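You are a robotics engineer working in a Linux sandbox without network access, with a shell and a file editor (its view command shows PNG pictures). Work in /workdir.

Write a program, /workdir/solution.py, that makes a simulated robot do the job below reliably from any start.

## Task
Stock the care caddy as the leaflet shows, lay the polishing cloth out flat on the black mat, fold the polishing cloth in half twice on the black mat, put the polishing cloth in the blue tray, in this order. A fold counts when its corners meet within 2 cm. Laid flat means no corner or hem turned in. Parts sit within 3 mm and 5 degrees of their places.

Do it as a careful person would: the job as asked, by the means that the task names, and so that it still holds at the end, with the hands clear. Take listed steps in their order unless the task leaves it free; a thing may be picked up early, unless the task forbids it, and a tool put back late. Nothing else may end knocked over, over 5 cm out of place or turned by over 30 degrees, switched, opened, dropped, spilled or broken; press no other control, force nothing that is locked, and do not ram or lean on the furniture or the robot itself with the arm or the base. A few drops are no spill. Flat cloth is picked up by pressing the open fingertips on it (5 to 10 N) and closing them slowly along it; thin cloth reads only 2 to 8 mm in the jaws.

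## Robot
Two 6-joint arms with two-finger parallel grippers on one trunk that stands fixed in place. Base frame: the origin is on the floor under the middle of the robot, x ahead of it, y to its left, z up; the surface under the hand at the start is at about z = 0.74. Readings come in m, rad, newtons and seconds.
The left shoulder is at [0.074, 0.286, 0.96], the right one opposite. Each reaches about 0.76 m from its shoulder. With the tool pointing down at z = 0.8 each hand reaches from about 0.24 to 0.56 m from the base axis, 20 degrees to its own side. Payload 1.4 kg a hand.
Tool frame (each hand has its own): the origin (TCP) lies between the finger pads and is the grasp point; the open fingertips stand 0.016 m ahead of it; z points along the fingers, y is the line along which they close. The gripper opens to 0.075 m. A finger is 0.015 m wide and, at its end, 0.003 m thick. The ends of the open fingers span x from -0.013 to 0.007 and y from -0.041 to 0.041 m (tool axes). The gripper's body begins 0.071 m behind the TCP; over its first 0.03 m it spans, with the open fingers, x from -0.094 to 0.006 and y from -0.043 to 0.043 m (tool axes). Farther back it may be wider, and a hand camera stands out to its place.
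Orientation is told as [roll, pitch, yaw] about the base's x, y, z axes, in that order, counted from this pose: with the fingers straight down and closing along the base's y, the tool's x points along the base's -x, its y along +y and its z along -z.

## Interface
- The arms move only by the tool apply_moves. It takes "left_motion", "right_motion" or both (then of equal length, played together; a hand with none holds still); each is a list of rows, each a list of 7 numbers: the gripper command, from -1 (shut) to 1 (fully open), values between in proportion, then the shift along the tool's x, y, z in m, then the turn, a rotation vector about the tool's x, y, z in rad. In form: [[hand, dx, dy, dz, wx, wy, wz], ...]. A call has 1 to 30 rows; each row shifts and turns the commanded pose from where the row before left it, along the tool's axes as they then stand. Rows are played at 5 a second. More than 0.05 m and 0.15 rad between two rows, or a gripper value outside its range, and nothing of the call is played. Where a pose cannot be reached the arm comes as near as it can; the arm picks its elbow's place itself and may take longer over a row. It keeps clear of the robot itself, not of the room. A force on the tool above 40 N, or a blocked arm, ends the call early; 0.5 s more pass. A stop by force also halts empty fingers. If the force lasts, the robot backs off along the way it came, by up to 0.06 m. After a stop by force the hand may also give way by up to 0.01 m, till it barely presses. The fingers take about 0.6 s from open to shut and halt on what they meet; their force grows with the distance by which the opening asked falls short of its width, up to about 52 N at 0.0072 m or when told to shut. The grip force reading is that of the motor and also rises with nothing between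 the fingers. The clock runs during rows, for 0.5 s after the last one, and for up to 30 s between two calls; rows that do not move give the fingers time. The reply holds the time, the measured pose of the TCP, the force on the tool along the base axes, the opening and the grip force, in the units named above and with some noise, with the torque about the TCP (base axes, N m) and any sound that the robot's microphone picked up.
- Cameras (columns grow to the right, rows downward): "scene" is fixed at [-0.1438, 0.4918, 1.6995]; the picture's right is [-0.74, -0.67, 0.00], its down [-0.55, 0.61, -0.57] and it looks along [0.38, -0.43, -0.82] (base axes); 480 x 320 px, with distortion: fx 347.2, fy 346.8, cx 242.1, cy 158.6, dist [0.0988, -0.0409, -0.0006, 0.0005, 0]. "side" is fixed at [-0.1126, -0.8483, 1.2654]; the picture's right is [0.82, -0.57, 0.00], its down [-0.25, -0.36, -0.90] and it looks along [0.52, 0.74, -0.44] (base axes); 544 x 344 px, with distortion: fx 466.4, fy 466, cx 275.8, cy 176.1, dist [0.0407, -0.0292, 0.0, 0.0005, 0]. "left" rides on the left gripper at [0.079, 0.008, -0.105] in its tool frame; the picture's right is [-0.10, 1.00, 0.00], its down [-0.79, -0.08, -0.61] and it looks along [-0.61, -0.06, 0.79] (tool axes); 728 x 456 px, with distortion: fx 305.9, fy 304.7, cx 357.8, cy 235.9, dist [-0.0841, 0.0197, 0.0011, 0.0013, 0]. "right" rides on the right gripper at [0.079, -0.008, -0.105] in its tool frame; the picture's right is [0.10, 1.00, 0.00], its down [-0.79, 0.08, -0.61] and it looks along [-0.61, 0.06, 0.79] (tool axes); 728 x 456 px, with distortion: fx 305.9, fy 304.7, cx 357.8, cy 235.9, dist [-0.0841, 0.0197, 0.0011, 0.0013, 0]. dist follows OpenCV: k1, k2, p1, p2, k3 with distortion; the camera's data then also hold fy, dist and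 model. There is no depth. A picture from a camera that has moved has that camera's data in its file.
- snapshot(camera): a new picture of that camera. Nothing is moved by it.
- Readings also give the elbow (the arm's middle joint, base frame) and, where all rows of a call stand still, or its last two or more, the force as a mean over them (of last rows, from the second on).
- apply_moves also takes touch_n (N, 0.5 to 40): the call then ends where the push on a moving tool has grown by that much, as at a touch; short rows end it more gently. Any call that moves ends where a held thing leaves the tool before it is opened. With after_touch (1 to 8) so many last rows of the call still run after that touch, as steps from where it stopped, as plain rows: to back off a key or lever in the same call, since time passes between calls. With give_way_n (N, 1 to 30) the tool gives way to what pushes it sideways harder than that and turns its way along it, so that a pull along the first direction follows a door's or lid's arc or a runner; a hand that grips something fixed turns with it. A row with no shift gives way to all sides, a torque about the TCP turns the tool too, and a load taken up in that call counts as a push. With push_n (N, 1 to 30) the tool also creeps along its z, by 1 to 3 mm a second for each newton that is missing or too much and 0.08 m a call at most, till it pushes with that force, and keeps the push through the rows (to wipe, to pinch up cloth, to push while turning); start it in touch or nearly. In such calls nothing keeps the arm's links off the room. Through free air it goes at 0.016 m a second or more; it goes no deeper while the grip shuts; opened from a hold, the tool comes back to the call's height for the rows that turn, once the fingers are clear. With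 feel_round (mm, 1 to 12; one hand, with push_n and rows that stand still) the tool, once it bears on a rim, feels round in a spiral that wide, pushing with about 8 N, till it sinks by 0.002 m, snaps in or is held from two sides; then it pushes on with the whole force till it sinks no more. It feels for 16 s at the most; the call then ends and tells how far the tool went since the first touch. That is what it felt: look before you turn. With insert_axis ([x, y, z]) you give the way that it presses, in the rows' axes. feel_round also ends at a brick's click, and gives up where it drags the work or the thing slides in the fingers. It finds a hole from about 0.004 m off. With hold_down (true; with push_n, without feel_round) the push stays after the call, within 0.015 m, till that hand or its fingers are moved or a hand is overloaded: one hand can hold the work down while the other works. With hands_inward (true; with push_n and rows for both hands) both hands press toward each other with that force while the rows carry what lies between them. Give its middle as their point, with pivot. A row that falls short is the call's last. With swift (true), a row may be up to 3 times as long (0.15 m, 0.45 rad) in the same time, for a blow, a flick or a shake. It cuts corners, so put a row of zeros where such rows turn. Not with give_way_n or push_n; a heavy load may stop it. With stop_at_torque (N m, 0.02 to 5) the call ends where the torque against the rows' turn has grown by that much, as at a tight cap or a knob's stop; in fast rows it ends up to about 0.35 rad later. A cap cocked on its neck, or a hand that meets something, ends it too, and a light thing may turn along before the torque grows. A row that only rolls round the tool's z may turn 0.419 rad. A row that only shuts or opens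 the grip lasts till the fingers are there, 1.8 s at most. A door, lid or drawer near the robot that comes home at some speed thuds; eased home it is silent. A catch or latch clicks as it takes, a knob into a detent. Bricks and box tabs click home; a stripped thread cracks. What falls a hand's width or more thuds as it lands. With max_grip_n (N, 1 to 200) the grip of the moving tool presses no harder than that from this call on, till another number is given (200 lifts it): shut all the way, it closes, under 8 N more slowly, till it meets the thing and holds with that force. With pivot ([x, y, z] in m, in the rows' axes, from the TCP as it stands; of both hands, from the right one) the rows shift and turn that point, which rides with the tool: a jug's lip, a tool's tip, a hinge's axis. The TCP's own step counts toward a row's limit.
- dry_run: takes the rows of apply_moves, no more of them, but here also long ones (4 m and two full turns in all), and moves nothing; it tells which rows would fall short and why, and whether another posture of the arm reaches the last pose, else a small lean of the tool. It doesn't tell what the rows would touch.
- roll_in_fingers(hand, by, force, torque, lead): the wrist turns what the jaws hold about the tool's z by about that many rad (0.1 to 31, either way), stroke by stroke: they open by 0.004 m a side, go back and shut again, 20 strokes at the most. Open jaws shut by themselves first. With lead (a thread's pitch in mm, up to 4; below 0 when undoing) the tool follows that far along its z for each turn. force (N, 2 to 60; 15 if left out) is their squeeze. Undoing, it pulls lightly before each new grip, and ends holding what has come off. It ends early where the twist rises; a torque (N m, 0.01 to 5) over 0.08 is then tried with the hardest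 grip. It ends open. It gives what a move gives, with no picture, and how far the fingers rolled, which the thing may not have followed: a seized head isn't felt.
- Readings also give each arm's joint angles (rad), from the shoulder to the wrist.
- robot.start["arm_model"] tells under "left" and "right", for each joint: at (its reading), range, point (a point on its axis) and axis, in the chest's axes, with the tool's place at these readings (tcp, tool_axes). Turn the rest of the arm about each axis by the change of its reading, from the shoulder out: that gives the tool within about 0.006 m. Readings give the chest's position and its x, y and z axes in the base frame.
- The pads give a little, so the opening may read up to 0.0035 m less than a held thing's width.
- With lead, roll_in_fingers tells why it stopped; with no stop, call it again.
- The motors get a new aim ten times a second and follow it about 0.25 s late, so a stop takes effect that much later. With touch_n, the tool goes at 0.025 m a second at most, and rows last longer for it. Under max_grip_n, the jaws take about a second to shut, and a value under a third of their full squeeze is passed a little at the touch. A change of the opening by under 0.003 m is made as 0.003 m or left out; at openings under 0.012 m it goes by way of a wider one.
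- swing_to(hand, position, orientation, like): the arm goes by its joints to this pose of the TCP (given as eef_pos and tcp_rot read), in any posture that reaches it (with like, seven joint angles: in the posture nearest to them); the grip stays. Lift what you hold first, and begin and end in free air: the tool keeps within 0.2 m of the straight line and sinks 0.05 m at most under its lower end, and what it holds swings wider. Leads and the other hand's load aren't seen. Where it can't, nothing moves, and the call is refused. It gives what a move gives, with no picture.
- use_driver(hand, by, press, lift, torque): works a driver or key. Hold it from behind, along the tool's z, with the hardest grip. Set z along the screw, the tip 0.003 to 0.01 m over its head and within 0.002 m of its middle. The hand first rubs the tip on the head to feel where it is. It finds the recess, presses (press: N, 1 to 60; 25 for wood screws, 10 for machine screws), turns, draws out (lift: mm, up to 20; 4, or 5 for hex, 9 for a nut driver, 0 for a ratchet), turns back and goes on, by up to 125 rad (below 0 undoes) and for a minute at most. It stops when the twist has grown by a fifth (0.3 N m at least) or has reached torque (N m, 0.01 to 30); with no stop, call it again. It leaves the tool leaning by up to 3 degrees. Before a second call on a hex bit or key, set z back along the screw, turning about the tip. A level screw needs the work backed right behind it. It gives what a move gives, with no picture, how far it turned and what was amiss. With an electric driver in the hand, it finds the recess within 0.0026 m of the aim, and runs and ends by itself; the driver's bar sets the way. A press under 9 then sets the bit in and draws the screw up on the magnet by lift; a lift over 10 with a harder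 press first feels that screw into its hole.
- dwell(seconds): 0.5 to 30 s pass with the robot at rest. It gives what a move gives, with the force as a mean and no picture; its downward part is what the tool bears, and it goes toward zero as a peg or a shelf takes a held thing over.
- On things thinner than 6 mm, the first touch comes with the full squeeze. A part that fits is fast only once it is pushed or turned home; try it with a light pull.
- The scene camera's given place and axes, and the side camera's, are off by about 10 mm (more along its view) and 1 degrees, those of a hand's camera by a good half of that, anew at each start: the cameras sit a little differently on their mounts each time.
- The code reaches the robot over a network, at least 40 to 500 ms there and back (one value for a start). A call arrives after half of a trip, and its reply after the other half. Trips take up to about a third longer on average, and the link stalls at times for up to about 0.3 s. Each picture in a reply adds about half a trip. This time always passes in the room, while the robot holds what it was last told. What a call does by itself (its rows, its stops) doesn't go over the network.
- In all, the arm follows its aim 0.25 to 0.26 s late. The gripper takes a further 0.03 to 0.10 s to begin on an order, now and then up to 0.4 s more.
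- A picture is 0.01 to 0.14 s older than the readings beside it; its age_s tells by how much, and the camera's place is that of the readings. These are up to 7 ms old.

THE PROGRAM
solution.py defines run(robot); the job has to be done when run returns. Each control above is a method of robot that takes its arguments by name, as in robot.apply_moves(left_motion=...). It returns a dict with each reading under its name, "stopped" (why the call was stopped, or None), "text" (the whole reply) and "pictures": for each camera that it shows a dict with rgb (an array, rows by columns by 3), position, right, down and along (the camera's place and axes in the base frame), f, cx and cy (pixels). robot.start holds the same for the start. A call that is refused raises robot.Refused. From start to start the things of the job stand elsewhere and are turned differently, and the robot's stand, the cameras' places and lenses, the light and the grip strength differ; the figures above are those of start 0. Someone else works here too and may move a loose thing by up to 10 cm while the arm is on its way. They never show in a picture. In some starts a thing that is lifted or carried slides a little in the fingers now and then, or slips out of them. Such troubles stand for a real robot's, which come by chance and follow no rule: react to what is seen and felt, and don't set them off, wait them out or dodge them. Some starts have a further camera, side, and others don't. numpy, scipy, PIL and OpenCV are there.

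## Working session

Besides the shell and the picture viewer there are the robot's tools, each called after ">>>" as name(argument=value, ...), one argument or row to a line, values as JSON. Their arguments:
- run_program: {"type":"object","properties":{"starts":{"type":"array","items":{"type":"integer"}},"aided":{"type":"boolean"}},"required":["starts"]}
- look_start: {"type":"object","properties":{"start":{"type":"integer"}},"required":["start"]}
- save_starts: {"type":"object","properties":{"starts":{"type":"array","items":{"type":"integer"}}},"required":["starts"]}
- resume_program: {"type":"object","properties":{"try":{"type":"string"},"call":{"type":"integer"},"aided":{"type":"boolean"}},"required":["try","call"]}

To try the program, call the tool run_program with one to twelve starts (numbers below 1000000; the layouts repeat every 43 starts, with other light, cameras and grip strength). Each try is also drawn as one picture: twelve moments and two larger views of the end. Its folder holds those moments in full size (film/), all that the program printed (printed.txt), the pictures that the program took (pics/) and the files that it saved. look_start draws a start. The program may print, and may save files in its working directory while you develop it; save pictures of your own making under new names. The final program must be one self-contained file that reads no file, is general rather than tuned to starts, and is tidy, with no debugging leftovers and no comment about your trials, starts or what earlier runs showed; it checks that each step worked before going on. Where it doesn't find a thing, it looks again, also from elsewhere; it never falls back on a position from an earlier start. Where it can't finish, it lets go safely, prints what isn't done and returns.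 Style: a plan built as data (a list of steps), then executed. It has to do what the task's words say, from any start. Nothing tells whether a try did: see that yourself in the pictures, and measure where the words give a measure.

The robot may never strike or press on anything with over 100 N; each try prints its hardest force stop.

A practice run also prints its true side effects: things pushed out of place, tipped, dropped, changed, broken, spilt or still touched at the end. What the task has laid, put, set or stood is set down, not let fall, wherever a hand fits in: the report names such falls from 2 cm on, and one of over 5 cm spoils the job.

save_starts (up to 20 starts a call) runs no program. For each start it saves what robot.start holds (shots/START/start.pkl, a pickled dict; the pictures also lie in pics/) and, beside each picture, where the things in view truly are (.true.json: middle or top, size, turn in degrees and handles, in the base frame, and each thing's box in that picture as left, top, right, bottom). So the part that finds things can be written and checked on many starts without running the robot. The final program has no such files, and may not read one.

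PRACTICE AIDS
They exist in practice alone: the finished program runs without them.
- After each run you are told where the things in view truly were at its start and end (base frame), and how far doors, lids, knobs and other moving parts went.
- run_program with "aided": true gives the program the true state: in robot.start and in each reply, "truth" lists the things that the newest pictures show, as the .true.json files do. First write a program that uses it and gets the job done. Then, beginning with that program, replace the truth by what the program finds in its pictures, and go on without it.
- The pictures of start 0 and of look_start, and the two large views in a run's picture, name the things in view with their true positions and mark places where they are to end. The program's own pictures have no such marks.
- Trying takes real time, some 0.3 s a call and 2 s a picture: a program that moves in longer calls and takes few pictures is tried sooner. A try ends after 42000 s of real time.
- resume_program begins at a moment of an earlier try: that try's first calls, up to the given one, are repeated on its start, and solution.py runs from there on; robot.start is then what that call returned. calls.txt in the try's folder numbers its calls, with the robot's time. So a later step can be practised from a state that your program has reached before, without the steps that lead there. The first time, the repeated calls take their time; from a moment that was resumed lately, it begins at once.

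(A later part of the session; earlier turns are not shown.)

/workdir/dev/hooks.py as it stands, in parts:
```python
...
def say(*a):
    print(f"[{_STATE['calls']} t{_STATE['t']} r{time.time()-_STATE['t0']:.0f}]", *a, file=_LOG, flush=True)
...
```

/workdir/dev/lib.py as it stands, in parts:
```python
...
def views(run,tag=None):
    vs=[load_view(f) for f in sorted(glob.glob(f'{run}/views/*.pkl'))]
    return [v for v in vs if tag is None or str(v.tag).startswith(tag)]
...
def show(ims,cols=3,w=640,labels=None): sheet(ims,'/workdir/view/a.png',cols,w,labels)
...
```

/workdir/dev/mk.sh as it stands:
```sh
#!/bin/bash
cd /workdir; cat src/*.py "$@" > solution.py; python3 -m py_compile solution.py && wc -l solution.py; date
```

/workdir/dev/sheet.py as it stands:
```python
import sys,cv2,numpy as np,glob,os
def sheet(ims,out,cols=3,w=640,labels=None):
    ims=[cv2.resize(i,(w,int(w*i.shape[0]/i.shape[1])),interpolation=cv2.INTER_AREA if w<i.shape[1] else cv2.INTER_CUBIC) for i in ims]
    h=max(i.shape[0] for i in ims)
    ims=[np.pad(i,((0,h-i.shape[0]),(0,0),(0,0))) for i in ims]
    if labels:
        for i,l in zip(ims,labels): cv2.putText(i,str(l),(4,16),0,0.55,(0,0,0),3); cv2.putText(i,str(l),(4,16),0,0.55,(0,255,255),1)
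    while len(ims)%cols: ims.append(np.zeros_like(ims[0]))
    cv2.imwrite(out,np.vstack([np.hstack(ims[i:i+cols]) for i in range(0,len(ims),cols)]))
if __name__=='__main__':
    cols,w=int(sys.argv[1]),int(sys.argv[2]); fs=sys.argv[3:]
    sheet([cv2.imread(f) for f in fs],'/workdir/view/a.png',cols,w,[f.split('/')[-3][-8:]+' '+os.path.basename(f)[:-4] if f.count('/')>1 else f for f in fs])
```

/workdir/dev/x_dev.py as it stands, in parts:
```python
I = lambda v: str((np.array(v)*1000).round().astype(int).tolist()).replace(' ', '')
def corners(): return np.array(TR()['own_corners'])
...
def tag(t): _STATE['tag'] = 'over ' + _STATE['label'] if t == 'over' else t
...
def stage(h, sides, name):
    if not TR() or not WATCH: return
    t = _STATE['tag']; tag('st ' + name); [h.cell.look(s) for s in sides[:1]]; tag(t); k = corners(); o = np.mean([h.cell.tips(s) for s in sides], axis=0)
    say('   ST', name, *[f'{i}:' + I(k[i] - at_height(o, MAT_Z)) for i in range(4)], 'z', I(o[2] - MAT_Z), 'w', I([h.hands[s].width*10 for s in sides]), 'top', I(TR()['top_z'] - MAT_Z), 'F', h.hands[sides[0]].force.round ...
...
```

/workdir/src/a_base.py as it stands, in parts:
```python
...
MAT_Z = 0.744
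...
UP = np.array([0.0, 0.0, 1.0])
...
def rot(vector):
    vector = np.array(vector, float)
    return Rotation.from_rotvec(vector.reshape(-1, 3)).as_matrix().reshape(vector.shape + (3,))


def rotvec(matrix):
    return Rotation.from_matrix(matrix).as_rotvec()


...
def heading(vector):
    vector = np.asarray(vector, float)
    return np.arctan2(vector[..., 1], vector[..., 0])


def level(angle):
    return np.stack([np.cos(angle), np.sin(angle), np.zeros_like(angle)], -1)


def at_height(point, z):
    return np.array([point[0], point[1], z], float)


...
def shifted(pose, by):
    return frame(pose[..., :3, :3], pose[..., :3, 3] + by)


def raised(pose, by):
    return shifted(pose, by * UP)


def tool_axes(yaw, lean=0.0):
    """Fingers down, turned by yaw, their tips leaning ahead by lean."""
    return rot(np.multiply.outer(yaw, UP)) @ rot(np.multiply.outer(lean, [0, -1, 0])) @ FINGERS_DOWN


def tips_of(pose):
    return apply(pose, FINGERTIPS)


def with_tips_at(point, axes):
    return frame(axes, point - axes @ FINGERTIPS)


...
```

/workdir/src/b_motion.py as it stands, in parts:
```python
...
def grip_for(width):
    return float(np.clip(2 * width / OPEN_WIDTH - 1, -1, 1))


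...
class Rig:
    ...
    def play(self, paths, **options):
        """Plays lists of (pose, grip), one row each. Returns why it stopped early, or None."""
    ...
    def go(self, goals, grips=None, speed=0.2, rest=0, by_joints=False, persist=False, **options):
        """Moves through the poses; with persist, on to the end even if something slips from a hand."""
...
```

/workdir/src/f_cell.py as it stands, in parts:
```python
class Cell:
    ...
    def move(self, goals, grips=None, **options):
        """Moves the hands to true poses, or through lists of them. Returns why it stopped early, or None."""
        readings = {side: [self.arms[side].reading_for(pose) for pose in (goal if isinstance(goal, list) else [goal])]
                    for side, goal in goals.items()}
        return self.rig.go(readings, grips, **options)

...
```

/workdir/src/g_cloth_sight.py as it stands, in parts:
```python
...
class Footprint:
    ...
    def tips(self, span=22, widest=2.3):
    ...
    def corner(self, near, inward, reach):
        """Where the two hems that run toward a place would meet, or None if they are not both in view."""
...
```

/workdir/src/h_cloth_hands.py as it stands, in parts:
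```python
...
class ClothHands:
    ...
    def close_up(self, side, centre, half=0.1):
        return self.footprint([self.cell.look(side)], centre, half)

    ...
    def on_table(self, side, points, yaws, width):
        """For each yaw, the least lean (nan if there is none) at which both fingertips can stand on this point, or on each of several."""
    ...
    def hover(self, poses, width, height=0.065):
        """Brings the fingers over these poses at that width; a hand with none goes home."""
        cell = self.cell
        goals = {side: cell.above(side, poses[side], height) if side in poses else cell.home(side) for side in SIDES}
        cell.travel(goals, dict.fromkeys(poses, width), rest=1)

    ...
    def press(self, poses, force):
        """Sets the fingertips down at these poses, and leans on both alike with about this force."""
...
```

```bash
cd /workdir; cat > dev/x_k.py <<'E'
KEEP, HUMP_TO, DEEP, JAWS, CLEAR = 0.0, 0.03, 0.013, 0.038, 0.003
def bear(h, side, pose, force, rounds=2):
    hand = h.hands[side]
    for _ in range(rounds):
        now = h.cell.pose(side); over = hand.force[2] - force
        turn = rot((rotvec(pose[:3, :3] @ now[:3, :3].T) @ now[:3, 0]) * now[:3, 0])
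        h.cell.rig.go({side: with_tips_at(tips_of(hand.goal) + np.clip(over / (1200 if over > 0 else 450), -0.012, 0.012) * UP, turn @ hand.goal[:3, :3])}, rest=2)
    th, z = h.cell.pose(side)[2, 1], h.cell.tips(side)[2] - MAT_Z
    say(f'      tilt {math.degrees(th):.2f} z {z*1000:.2f} F', hand.force.round(1), 'T', np.round(h.cell.rig.reply[side + '_ft_torque'], 2), 'xy', I(h.cell.tips(side)[:2])); return th, z
def rockhump(h, side, beside=0.05, F=10.0, W=0.07, W2=0.028, amp=4.0, keep=0.5, scan=True):
    cell, quad = h.cell, h.quad; sign = h.hands[side].sign; i = 2 if side == 'left' else 1
    ahead, inward = level(quad.yaw), level(quad.yaw - sign*math.pi/2); edge = at_height(quad.corners[i] - beside*ahead, MAT_Z)
    axes = tool_axes(heading(inward), h.on_table(side, edge, [heading(inward)], W)[0])
    h.hover({side: with_tips_at(edge, axes)}, W, 0.09); edge = at_height(h.close_up(side, quad.corners[i], 0.12).corner(quad.corners[i], quad.inwards[i], 0.038), MAT_Z) - beside*ahead
    pose = with_tips_at(edge + 0.01*inward, axes); k0 = corners(); h.press({side: pose}, F)
    def at(a): return with_tips_at(tips_of(pose), axes @ rot([a, 0, 0]))
    s = np.sign(at(0.01)[2, 1]); bear(h, side, pose, F, 0)
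    p = bear(h, side, at(s*math.radians(amp)), F)
    if scan: [bear(h, side, at(s*math.radians(a)), F, 1) for a in (amp/2, 0, -amp/2)]
    m = bear(h, side, at(-s*math.radians(amp)), F)
    t0 = (p[0] + m[0])/2 - (p[1] - m[1])/(W + 0.003); say('   level at', round(math.degrees(t0), 2))
    bear(h, side, at(s*t0), F, 3); stage(h, [side], 'level')
    cell.rig.play({side: [(shifted(h.hands[side].goal, -keep*(W - w)/2*ahead), grip_for(w)) for w in np.linspace(W, W2, 7)[1:]]}); stage(h, [side], 'hump'); bear(h, side, pose, F, 0)
    pose = shifted(pose, -keep*(W - W2)/2*ahead)
    cell.move({side: [raised(pose, 0.012), raised(pose, 0.04)]}, speed=0.1)
    cell.move({side: raised(with_tips_at(edge - 0.01*inward, axes), 0.06)}, {side: 1.0}, rest=2); stage(h, [side], 'arch'); say('   moved', I(corners() - k0))
E
echo "140 135_start5 155 look('F');rockhump(h,'left');rockhump(h,'right',F=18.0)" >> dev/resume.txt; dev/mk.sh dev/hooks.py dev/x_dev.py dev/x_k.py
cat > dev/hh.py <<'E'
from lib import *
ims=[];labs=[]; X=os.environ.get('X','').split(); S=int(os.environ.get('S',80))
for r in sys.argv[1:]:
  for v in sorted(views('runs/'+r,'st'),key=lambda v:int(v.name.split('_')[0])):
    if v.tag[3:] not in X:
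        im=(255*(v.rgb[::-1,::-1,::-1]/255.)**0.7).astype(np.uint8); ims.append(cv2.resize(im[260-S:260+S,365-S-15:365+S+15],None,fx=3,fy=3,interpolation=cv2.INTER_CUBIC)); labs.append(r[:3]+r[9:]+' '+v.tag[3:])
show(ims,int(os.environ.get('C',4)),int(os.environ.get('W',340)),labs)
E
```

```text
2895 solution.py
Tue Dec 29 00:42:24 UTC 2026
```

>>> resume_program(
  try="135_start5",
  call=155,
  aided=true,
)

```text
start 5: the program ran to its end; ended at 356 s after 48 calls; force stops 0; side effects: none; picture: runs/140_start5/film.png
truly, at the start (base frame, m): floor oil bottle middle [0.219, -0.456, 0.79], turned -174.0 degrees; beeswax jar middle [0.288, -0.432, 0.76], turned 9.0 degrees; felt buffer middle [0.3, -0.551, 0.764], turned -9.0 degrees; light stain pot middle [0.24, -0.352, 0.763], turned -49.0 degrees; dark stain pot middle [0.279, -0.297, 0.763], turned -172.0 degrees; polishing cloth middle [0.47, 0.301, 0.76], its own corners [[0.431, 0.285, 0.741], [0.487, 0.192, 0.741], [0.421, 0.252, 0.747], [0.538, 0.385, 0.743]], 22% lying open; black mat top [0.353, -0.07, 0.744], turned -90.0 degrees; tray top [0.283, 0.285, 0.744], turned -92.0 degrees; care caddy middle [0.423, -0.395, 0.753], turned -90.0 degrees; blue tray middle [0.283, 0.285, 0.75], turned -92.0 degrees; leaflet middle [0.679, -0.193, 0.873], turned -100.0 degrees
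truly, at the end (base frame, m): floor oil bottle middle [0.219, -0.456, 0.79], turned -174.0 degrees; beeswax jar middle [0.288, -0.432, 0.76], turned 9.0 degrees; felt buffer middle [0.3, -0.551, 0.764], turned -9.0 degrees; light stain pot middle [0.24, -0.352, 0.763], turned -49.0 degrees; dark stain pot middle [0.279, -0.297, 0.763], turned -172.0 degrees; polishing cloth middle [0.363, -0.053, 0.747], its own corners [[0.413, -0.197, 0.747], [0.432, 0.087, 0.745], [0.429, 0.088, 0.746], [0.416, -0.193, 0.748]], 49% lying open; black mat top [0.353, -0.07, 0.744], turned -90.0 degrees; tray top [0.283, 0.285, 0.744], turned -92.0 degrees; care caddy middle [0.423, -0.395, 0.753], turned -90.0 degrees; blue tray middle [0.283, 0.285, 0.75], turned -92.0 degrees; shipping label middle [0.323, 0.555, 0.815], turned -90.0 degrees; leaflet middle [0.679, -0.193, 0.873], turned -100.0 degrees; label feeder middle [0.349, 0.555, 0.777], turned -90.0 degrees; red tape gun middle [0.357, 0.684, 0.769], turned 2.0 degrees
```

```bash
cd /workdir; cat runs/140_start5/log.txt | cut -c1-200; X=level ./py dev/hh.py 140_start5
```

```text
[158 t280.8 r8] STATE Fr open 0.5 area 0.0421 sides [146,289,142,291] fill 0.987 dent 1 yaw -0 box [146,292] mat 1 MEET {21:10,30:4} z [7,1,2,9]
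[165 t295.4 r63]       tilt 0.13 z 3.06 F [-2.   1.2 11. ] T [-0.01  0.2   0.03] xy [393,82]
[167 t298.6 r83]       tilt 4.31 z 6.30 F [ 0.2 -0.8 11.4] T [-0.03  0.44  0.03] xy [392,82]
[168 t300.2 r92]       tilt 2.30 z 4.83 F [-1.4  0.8  9.3] T [0.03 0.32 0.01] xy [393,83]
[169 t301.8 r102]       tilt -0.10 z 3.25 F [-1.4  0.6  8.7] T [-0.03  0.11  0.04] xy [393,83]
[170 t303.3 r114]       tilt -1.19 z 3.46 F [-3.9  1.  10.2] T [-0.02 -0.34 -0.02] xy [393,82]
[172 t306.5 r143]       tilt -3.88 z 5.50 F [-1.3 -0.8 11.2] T [-0.09 -0.43  0.  ] xy [394,82]
[172 t306.5 r143]    level at -0.42
[175 t311.2 r190]       tilt -0.56 z 3.44 F [-1.1 -0.5  9.6] T [-0.03 -0.22 -0.01] xy [394,82]
[176 t311.2 r194]    ST level 0:[28,-278,7] 1:[40,6,1] 2:[36,7,1] 3:[32,-278,9] z 3 w [694] top 9 F [-1. -1. 10.]
[178 t314.1 r215]    ST hump 0:[30,-275,6] 1:[24,7,1] 2:[16,9,2] 3:[34,-274,7] z 3 w [265] top 25 F [ 1. -1.  9.]
[178 t314.1 r215]       tilt 0.47 z 3.43 F [ 1.2 -0.6  9.3] T [ 0.03  0.11 -0.03] xy [391,80]
[181 t318.2 r233]    ST arch 0:[28,-294,7] 1:[21,-9,1] 2:[15,-7,4] 3:[32,-292,8] z 61 w [748] top 26 F [ 0.  0. -0.]
[181 t318.2 r233]    moved [[0,4,0],[-18,5,0],[-14,5,2],[0,6,-1]]
[187 t331.5 r270]       tilt 0.08 z 3.91 F [-3.1  1.4 20.5] T [ 0.13  0.27 -0.08] xy [392,-178]
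[189 t334.7 r287]       tilt 3.35 z 5.83 F [-5.2  0.8 18.1] T [ 0.11 -0.68  0.05] xy [400,-179]
[190 t336.2 r297]       tilt 2.32 z 4.99 F [-4.2  1.3 18.3] T [ 0.15 -0.65  0.1 ] xy [400,-179]
[191 t337.8 r305]       tilt 0.20 z 3.98 F [-2.   1.1 17.7] T [ 0.11 -0.03 -0.02] xy [400,-179]
[192 t339.4 r313]       tilt -1.41 z 4.81 F [ 0.4  1.1 19.8] T [ 0.08  0.69 -0.07] xy [400,-178]
[194 t342.5 r332]       tilt -3.97 z 6.58 F [-0.2  0.9 17.9] T [0.08 0.69 0.  ] xy [400,-178]
[194 t342.5 r332]    level at 0.28
[197 t347.2 r358]       tilt 0.20 z 4.38 F [-2.8  1.5 16.5] T [0.11 0.   0.04] xy [401,-179]
[198 t347.2 r362]    ST level 0:[31,-14,1] 1:[26,271,1] 2:[19,274,2] 3:[34,-12,6] z 4 w [696] top 18 F [-3.  1. 17.]
[200 t350.1 r383]    ST hump 0:[12,-16,1] 1:[37,266,1] 2:[33,268,2] 3:[13,-13,5] z 4 w [263] top 24 F [-1.  2. 18.]
[200 t350.1 r383]       tilt -0.68 z 4.04 F [-0.7  1.5 17.6] T [ 0.08  0.21 -0.03] xy [395,-179]
[203 t354.7 r409]    ST arch 0:[21,-2,3] 1:[40,282,1] 2:[37,283,2] 3:[24,2,4] z 65 w [750] top 18 F [-0. -0. -0.]
[203 t354.7 r409]    moved [[-9,-5,-4],[17,-6,0],[20,-7,-2],[-10,-3,-4]]
[203 t354.7 r409] END
```

View /workdir/view/a.png

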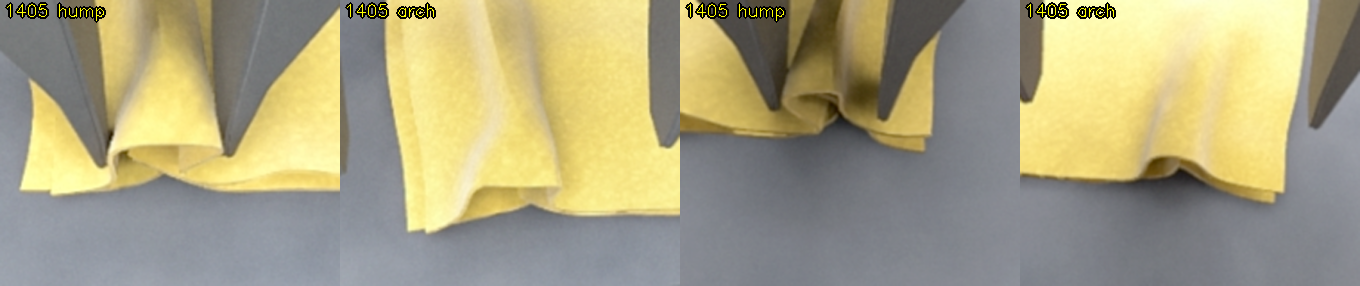

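```bash
cd /workdir; ls; wc -l src/*; cat src/l_folding.py
```

```text
__pycache__
bak_src_052
bak_src_054
bak_src_055
bak_src_063
bak_src_103
bak_src_117
bak_src_134
dev
pics
py
runs
shots
solution.py
src
src_old
start0
view
   170 src/a_base.py
   187 src/b_motion.py
   202 src/c_view.py
   213 src/d_landmarks.py
   106 src/e_calibration.py
    87 src/e_room.py
   242 src/f_cell.py
   143 src/g_cloth_sight.py
   251 src/h_cloth_hands.py
   153 src/i_part_sight.py
   425 src/j_stocking.py
   272 src/k_spreading.py
   218 src/l_folding.py
    73 src/m_plan.py
  2742 total


def rolled(axes, toward, roll):
    """These axes, tipped so that the fingers point that way by this angle, or by each of several."""
    return rot(np.multiply.outer(roll, np.cross(toward, UP))) @ axes


def facing(point, inward, roll, lean=0.17):
    """The pose with the fingertips at this point that closes toward the robot's right, and points that way by roll."""
    return with_tips_at(point, rolled(tool_axes(heading(inward) + math.pi / 2, lean), inward, roll))


class Folding(Spreading):
    """Folding the flat cloth twice, and putting it away."""

    # The way of the fingers as they lay the doubled cloth down, as (distance before the end, height, roll).
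    LAYING = [(0.215, 0.18, 0.35), (0.215, 0.14, 0.7), (0.13, 0.11, 0.7), (0.07, 0.07, 0.6), (0.03, 0.032, 0.5), (0.0, 0.012, 0.4)]
    HEMS, HEM_WIDTH, HEM_INSET = {"left": [2, 3], "right": [0, 1]}, 0.038, 0.017
    EDGE_ROLL = 1.05

    def is_halved(self):
        quad = self.quad
        return self.on_mat() and quad.fill > 0.93 and 0.13 < quad.box.min() < 0.156 and 0.275 < quad.size[1] < 0.3

    def is_bundle(self):
        """Whether the cloth has about the shape that two folds give it."""
        return 0.015 < self.seen.area < 0.024 and self.quad.fill > 0.78 and self.quad.box.max() < 0.18

    def is_quartered(self):
        return self.is_bundle() and self.on_mat() and self.quad.fill > 0.92 and self.quad.box.max() < 0.153

    def in_tray_axes(self, points):
        return apply(inverse(level_frame(self.cell.tray.place)), points)[..., :2]

    def is_over_tray(self):
        return self.is_bundle() and np.abs(self.in_tray_axes(self.seen.middle)).max() < 0.07

    def is_in_tray(self):
        return self.is_bundle() and np.abs(self.in_tray_axes(self.seen.outline)).max() < Tray.half[0] + 0.003

    def edge_middle(self, side, near, inward):
        """The middle of the cloth's edge near a point, from a close picture."""
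        cloth, across = self.close_up(side, near + 0.04 * inward, 0.2), np.cross(UP, inward)
        offsets = cloth.outline[cloth.free] - near
        depth, aside = offsets @ inward, offsets @ across
        edge = (np.abs(aside) < 0.045) & (np.abs(depth) < 0.045)
        start = np.median(depth[edge]) if edge.sum() > 10 else np.nan
        ends = [(np.abs(depth - start - 0.05) < 0.028) & (sign * aside > 0.03) for sign in (-1, 1)]
        if min(end.sum() for end in ends) < 15:
            raise Hindered("the cloth is not where it was seen")
        right, left = [np.polyfit(depth[end] - start, aside[end], 1)[1] for end in ends]
        return at_height(near + start * inward + (left + right) / 2 * across, MAT_Z)

    def let_slip(self, sides, way, wipe=0.038):
        """Opens the fingers a little, and draws them off the cloth's edge so that they lay it flat."""
        self.cell.set_grips(dict.fromkeys(sides, grip_for(0.018)), 3)
        self.cell.shift(dict.fromkeys(sides, wipe * way), speed=0.06)
        self.lift_off(sides)

    def hem_tracks(self, side, hem):
        """Tracks on which a hand lifts the cloth by the middle of a side hem, and lays it down square to the robot."""
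        cell, quad, sign = self.cell, self.quad, self.hands[side].sign
        inward = level(quad.yaw - sign * math.pi / 2)
        point = at_height(hem + self.HEM_INSET * inward, MAT_Z)
        end = np.array([max(self.middle[0] - 0.135, 0.31), self.best_place()[1] + sign * (apart(point, quad.middle) + 0.005), MAT_Z])
        stations = [(point + rise * UP, quad.yaw, 0.0) for rise in (0.07, 0.13, 0.18)]
        stations += [(end + [back, 0, rise], 0.0, roll) for back, rise, roll in self.LAYING]
        tracks = []
        for askew, lean in itertools.product((0.0, 0.2, 0.4), (0.15, 0.27, 0.0)):
            turn = -sign * (math.pi / 2 - askew)
            first = with_tips_at(point, tool_axes(quad.yaw + turn, lean))
            if cell.room_at(side, first, self.HEM_WIDTH) > 0.002:
                poses = [cell.leaning(side, spot, rolled(tool_axes(yaw + turn, lean), level(0.0), roll), width=0.01) for spot, yaw, roll in stations]
                if not any(pose is None for pose in poses):
                    tracks.append(Track(side, Grasp(point, inward), 3 * askew + abs(lean - 0.15), [first] + poses))
        return tracks

    def pinch_hems(self, tracks):
        """Each hand pinches its hem in the middle; one that misses tries again."""
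        self.hover({track.side: track.poses[0] for track in tracks}, self.HEM_WIDTH, 0.11)
        for _ in range(3):
            poses = {}
            for track in tracks:
                middle = self.edge_middle(track.side, track.grasp.point, track.grasp.inward)
                poses[track.side] = with_tips_at(middle + self.HEM_INSET * track.grasp.inward, track.poses[0][:3, :3])
            held = self.pinch(poses, self.HEM_WIDTH, self.FORCE, 0.022)
            tracks = [track for track in tracks if track.side not in held]
            if not tracks:
                return
            self.cell.move({track.side: self.cell.above(track.side, track.poses[0], 0.09) for track in tracks},
                           {track.side: grip_for(self.HEM_WIDTH) for track in tracks}, rest=2)
        raise Hindered("the cloth did not come up in the fingers")

    def fold_once(self):
        """Both hands lift the cloth by the middles of its side hems, and lay it down with the fold toward the robot."""
        team = self.pick(self.teams({side: self.hem_tracks(side, self.quad.corners[self.HEMS[side]].mean(axis=0)) for side in SIDES}, 8))
        self.pinch_hems(team); stage(self, SIDES, 'pinched')
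        spare = (apart(*[self.cell.tips(side) for side in SIDES]) - apart(*[track.grasp.point for track in team])) / 2
        ways = {track.side: [shifted(pose, -spare * track.grasp.inward) for pose in track.poses[1:]] for track in team}
        for a, b in itertools.pairwise([0] + STOPS + [9]): self.carry({s: w[a:b] for s, w in ways.items()}); stage(self, SIDES, f'lay{b}')
        self.let_slip(SIDES, level(math.pi))

    def tilted(self, point, inward, roll=0.0):
        """The left hand's pose at this point whose roll toward inward comes nearest to this one."""
        changes = np.radians(sorted(range(-45, 61, 5), key=abs))
        for lean in (0.17, 0.0, 0.35, -0.17, 0.52):
            poses = facing(point, inward, roll + changes, lean)
            fitting = np.flatnonzero(self.cell.room_at("left", poses, 0.02) > 0.003)
            if len(fitting):
                return poses[fitting[0]]
        raise Hindered("the hands cannot get at the cloth there")

    def sight_corner(self, i, pose):
        """Holds the left hand open over this pose, and finds a corner of the cloth from there."""
        self.hover({"left": pose}, 0.07, 0.09)
        near = self.quad.corners[i]
        corner = self.close_up("left", near, 0.12).corner(near, self.quad.inwards[i], 0.038)
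        if corner is None:
            raise Hindered("the cloth is not where it was seen")
        say('   corner', i, I(corner - near))
        return at_height(corner, MAT_Z)

    def arch_near(self, edge, inward):
        """Where a close picture shows the mat under the cloth's edge, and how far that lies from the edge's far end."""
        cloth, across = self.close_up("left", edge), np.cross(UP, inward)
        offsets = cloth.outline[cloth.free] - edge
        depth, aside = offsets @ inward, offsets @ across
        places = np.arange(-0.06, np.max(aside[depth < 0.03], initial=-0.05) + 0.001, 0.002)
        depths = np.array([np.min(depth[np.abs(aside - place) < 0.0015], initial=0.05) for place in places])
        notch = depths - ndimage.grey_opening(depths, 25, mode="nearest")
        notch[-4:] = 0
        say('   profile', I(depths), 'end', I(places[-1]))
        if notch.max() < 0.004:
            raise Hindered("the cloth's edge did not stay arched")
        middle = np.average(places, weights=np.maximum(notch - notch.max() / 2, 0))
        say('   arch', I([middle, notch.max(), np.median(depths)]))
        return edge + middle * across + np.median(depths) * inward, places[-1] - middle

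    def raise_hump(self, beside, inward):
        """Pushes the cloth's left edge together, this far from its far corner, so that it stays arched with room for a finger."""
        cell, edge = self.cell, at_height(self.quad.corners[2] + beside, MAT_Z)
        axes = tool_axes(heading(inward), self.on_table("left", edge, [heading(inward)], 0.07)[0])
        edge = self.sight_corner(2, with_tips_at(edge, axes)) + beside
        pose = with_tips_at(edge + 0.01 * inward, axes)
        self.press({"left": pose}, 10.0)
        cell.rig.play({"left": [(shifted(self.hands["left"].goal, KEEP * (0.07 - width) / 2 * unit(beside)), grip_for(width)) for width in np.linspace(0.07, HUMP_TO, 7)[1:]]}); stage(self, ["left"], 'hump')
        pose = shifted(pose, KEEP * (0.07 - HUMP_TO) / 2 * unit(beside))
        cell.move({"left": [raised(pose, 0.012), raised(pose, 0.04)]}, speed=0.1)
        cell.move({"left": raised(with_tips_at(edge - 0.01 * inward, axes), 0.06)}, {"left": 1.0}, rest=2); tag('st arch')
        return self.arch_near(edge, inward)

    def take_edge(self, edge, inward, width, clear):
        """Slides the left hand's lower finger under the cloth's edge, this far clear of the mat, and shuts the other on it."""
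        cell = self.cell
        jaws = edge + (width / 2 + 0.003) * (math.sin(self.EDGE_ROLL) * UP + math.cos(self.EDGE_ROLL) * inward)
        over, before, under = [facing(jaws + depth * inward + rise * UP, inward, self.EDGE_ROLL)
                               for depth, rise in ((-0.03, 0.04), (-0.02, clear + 0.002), (DEEP, clear))]
        cell.travel({"left": over}, {"left": width})
        cell.move({"left": before}, speed=0.12, rest=1)
        cell.rig.trim(["left"]); stage(self, ["left"], 'before')
        cell.move({"left": under}, speed=0.06, rest=1); stage(self, ["left"], 'under')
        cell.set_grips({"left": -1.0}, 6); stage(self, ["left"], 'shut')
        if not self.holds("left"):
            cell.move({"left": over}, {"left": grip_for(width)})
            raise Hindered("the cloth's edge did not come between the fingers")

    def fold_again(self):
        """The left hand takes the left end of the halved cloth, and turns it over onto the right end like a page."""
        corners, ahead, inward = self.quad.corners, level(self.quad.yaw), level(self.quad.yaw - math.pi / 2)
        last = self.tilted(at_height(corners[1], MAT_Z) - BESIDE * ahead - SHORT * inward + 0.014 * UP, inward, -0.35)
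        goal = self.sight_corner(1, shifted(last, 0.04 * ahead))
        start, beside = self.raise_hump(-BESIDE * ahead, inward); tag('do')
        end = goal - (beside + SHRINK) * ahead - SHORT * inward + 0.014 * UP
        way = []
        for angle in np.radians([20, 35, 50, 65, 80, 95, 110, 125, 140, 152, 163]):
            reach = 0.126 * (1 - 0.12 * math.sin(2 * angle) ** 2 if angle < math.pi / 2 else 0.98)
            point = start + (0.139 - reach * math.cos(angle)) * inward + (0.005 + 0.6 * reach * math.sin(angle)) * UP
            way.append(self.tilted(point + angle / math.pi * ((end - start) @ ahead) * ahead, inward,
                                    np.clip(math.pi / 2 - angle - 0.6 * math.sin(angle), -0.6, self.EDGE_ROLL)))
        self.take_edge(start, inward, JAWS, CLEAR)
        self.carry({"left": way[:6]}, 0.1); stage(self, ["left"], 'top')
        self.carry({"left": way[6:] + [with_tips_at(end, last[:3, :3])]}, 0.1); stage(self, ["left"], 'placed')
        self.let_slip(["left"], inward)

    def find_tray(self):
        view = self.cell.look_at("left", self.cell.tray.place, 0.04, 0.26)
        self.cell.tray = self.cell.find(Tray, "left", [view], ndimage.binary_dilation(view.cached(clothiness) > 0.7, iterations=4))
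        return view

    def find_in_tray(self):
        view = self.find_tray()
        self.seen = self.look_round(at_height(self.cell.tray.place, MAT_Z), [view])
        if self.seen.area < 0.006 or not self.seen.free.all():
            return self.find()
        self.quad = Quad(self.seen)

    def centre_in_tray(self):
        middle = at_height(self.cell.tray.place, MAT_Z)
        off = (self.seen.middle - middle) * [1, 1, 0]
        self.drag(["left"], self.seen.middle - 0.035 * unit(off), -off)

    def put_away(self):
        """The left hand takes the folded cloth by its second fold, and draws it over the rim into the tray."""
        cell, quad = self.cell, self.quad
        self.find_tray()
        inward, beside = level(quad.yaw - math.pi / 2), (quad.corners[3] - quad.corners[2]) / 2
        fold = self.sight_corner(2, self.tilted(quad.corners[2] + beside + 0.01 * UP, inward)) + beside
        along = level(wrap(cell.tray.place[2], math.pi / 2) + math.pi / 2)
        end = at_height(cell.tray.place, MAT_Z) + 0.06 * along
        rim = end - 0.15 * along
        way = [self.tilted(fold + 0.02 * inward + 0.045 * UP, inward, 0.9)]
        way += [self.tilted(point + rise * UP, -along, roll) for point, rise, roll in (
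            (rim, 0.055, 0.6), (end - 0.05 * along, 0.05, 0.3), (end, 0.03, 0.2), (end, 0.018, 0.2))]
        self.take_edge(fold, inward, 0.044, 0.001)
        self.carry({"left": way[:2]}, 0.1); stage(self, ["left"], 'rim')
        self.carry({"left": way[2:]}, 0.1); stage(self, ["left"], 'in')
        cell.set_grips({"left": grip_for(0.03)}, 3)
        self.lift_off(["left"])
```

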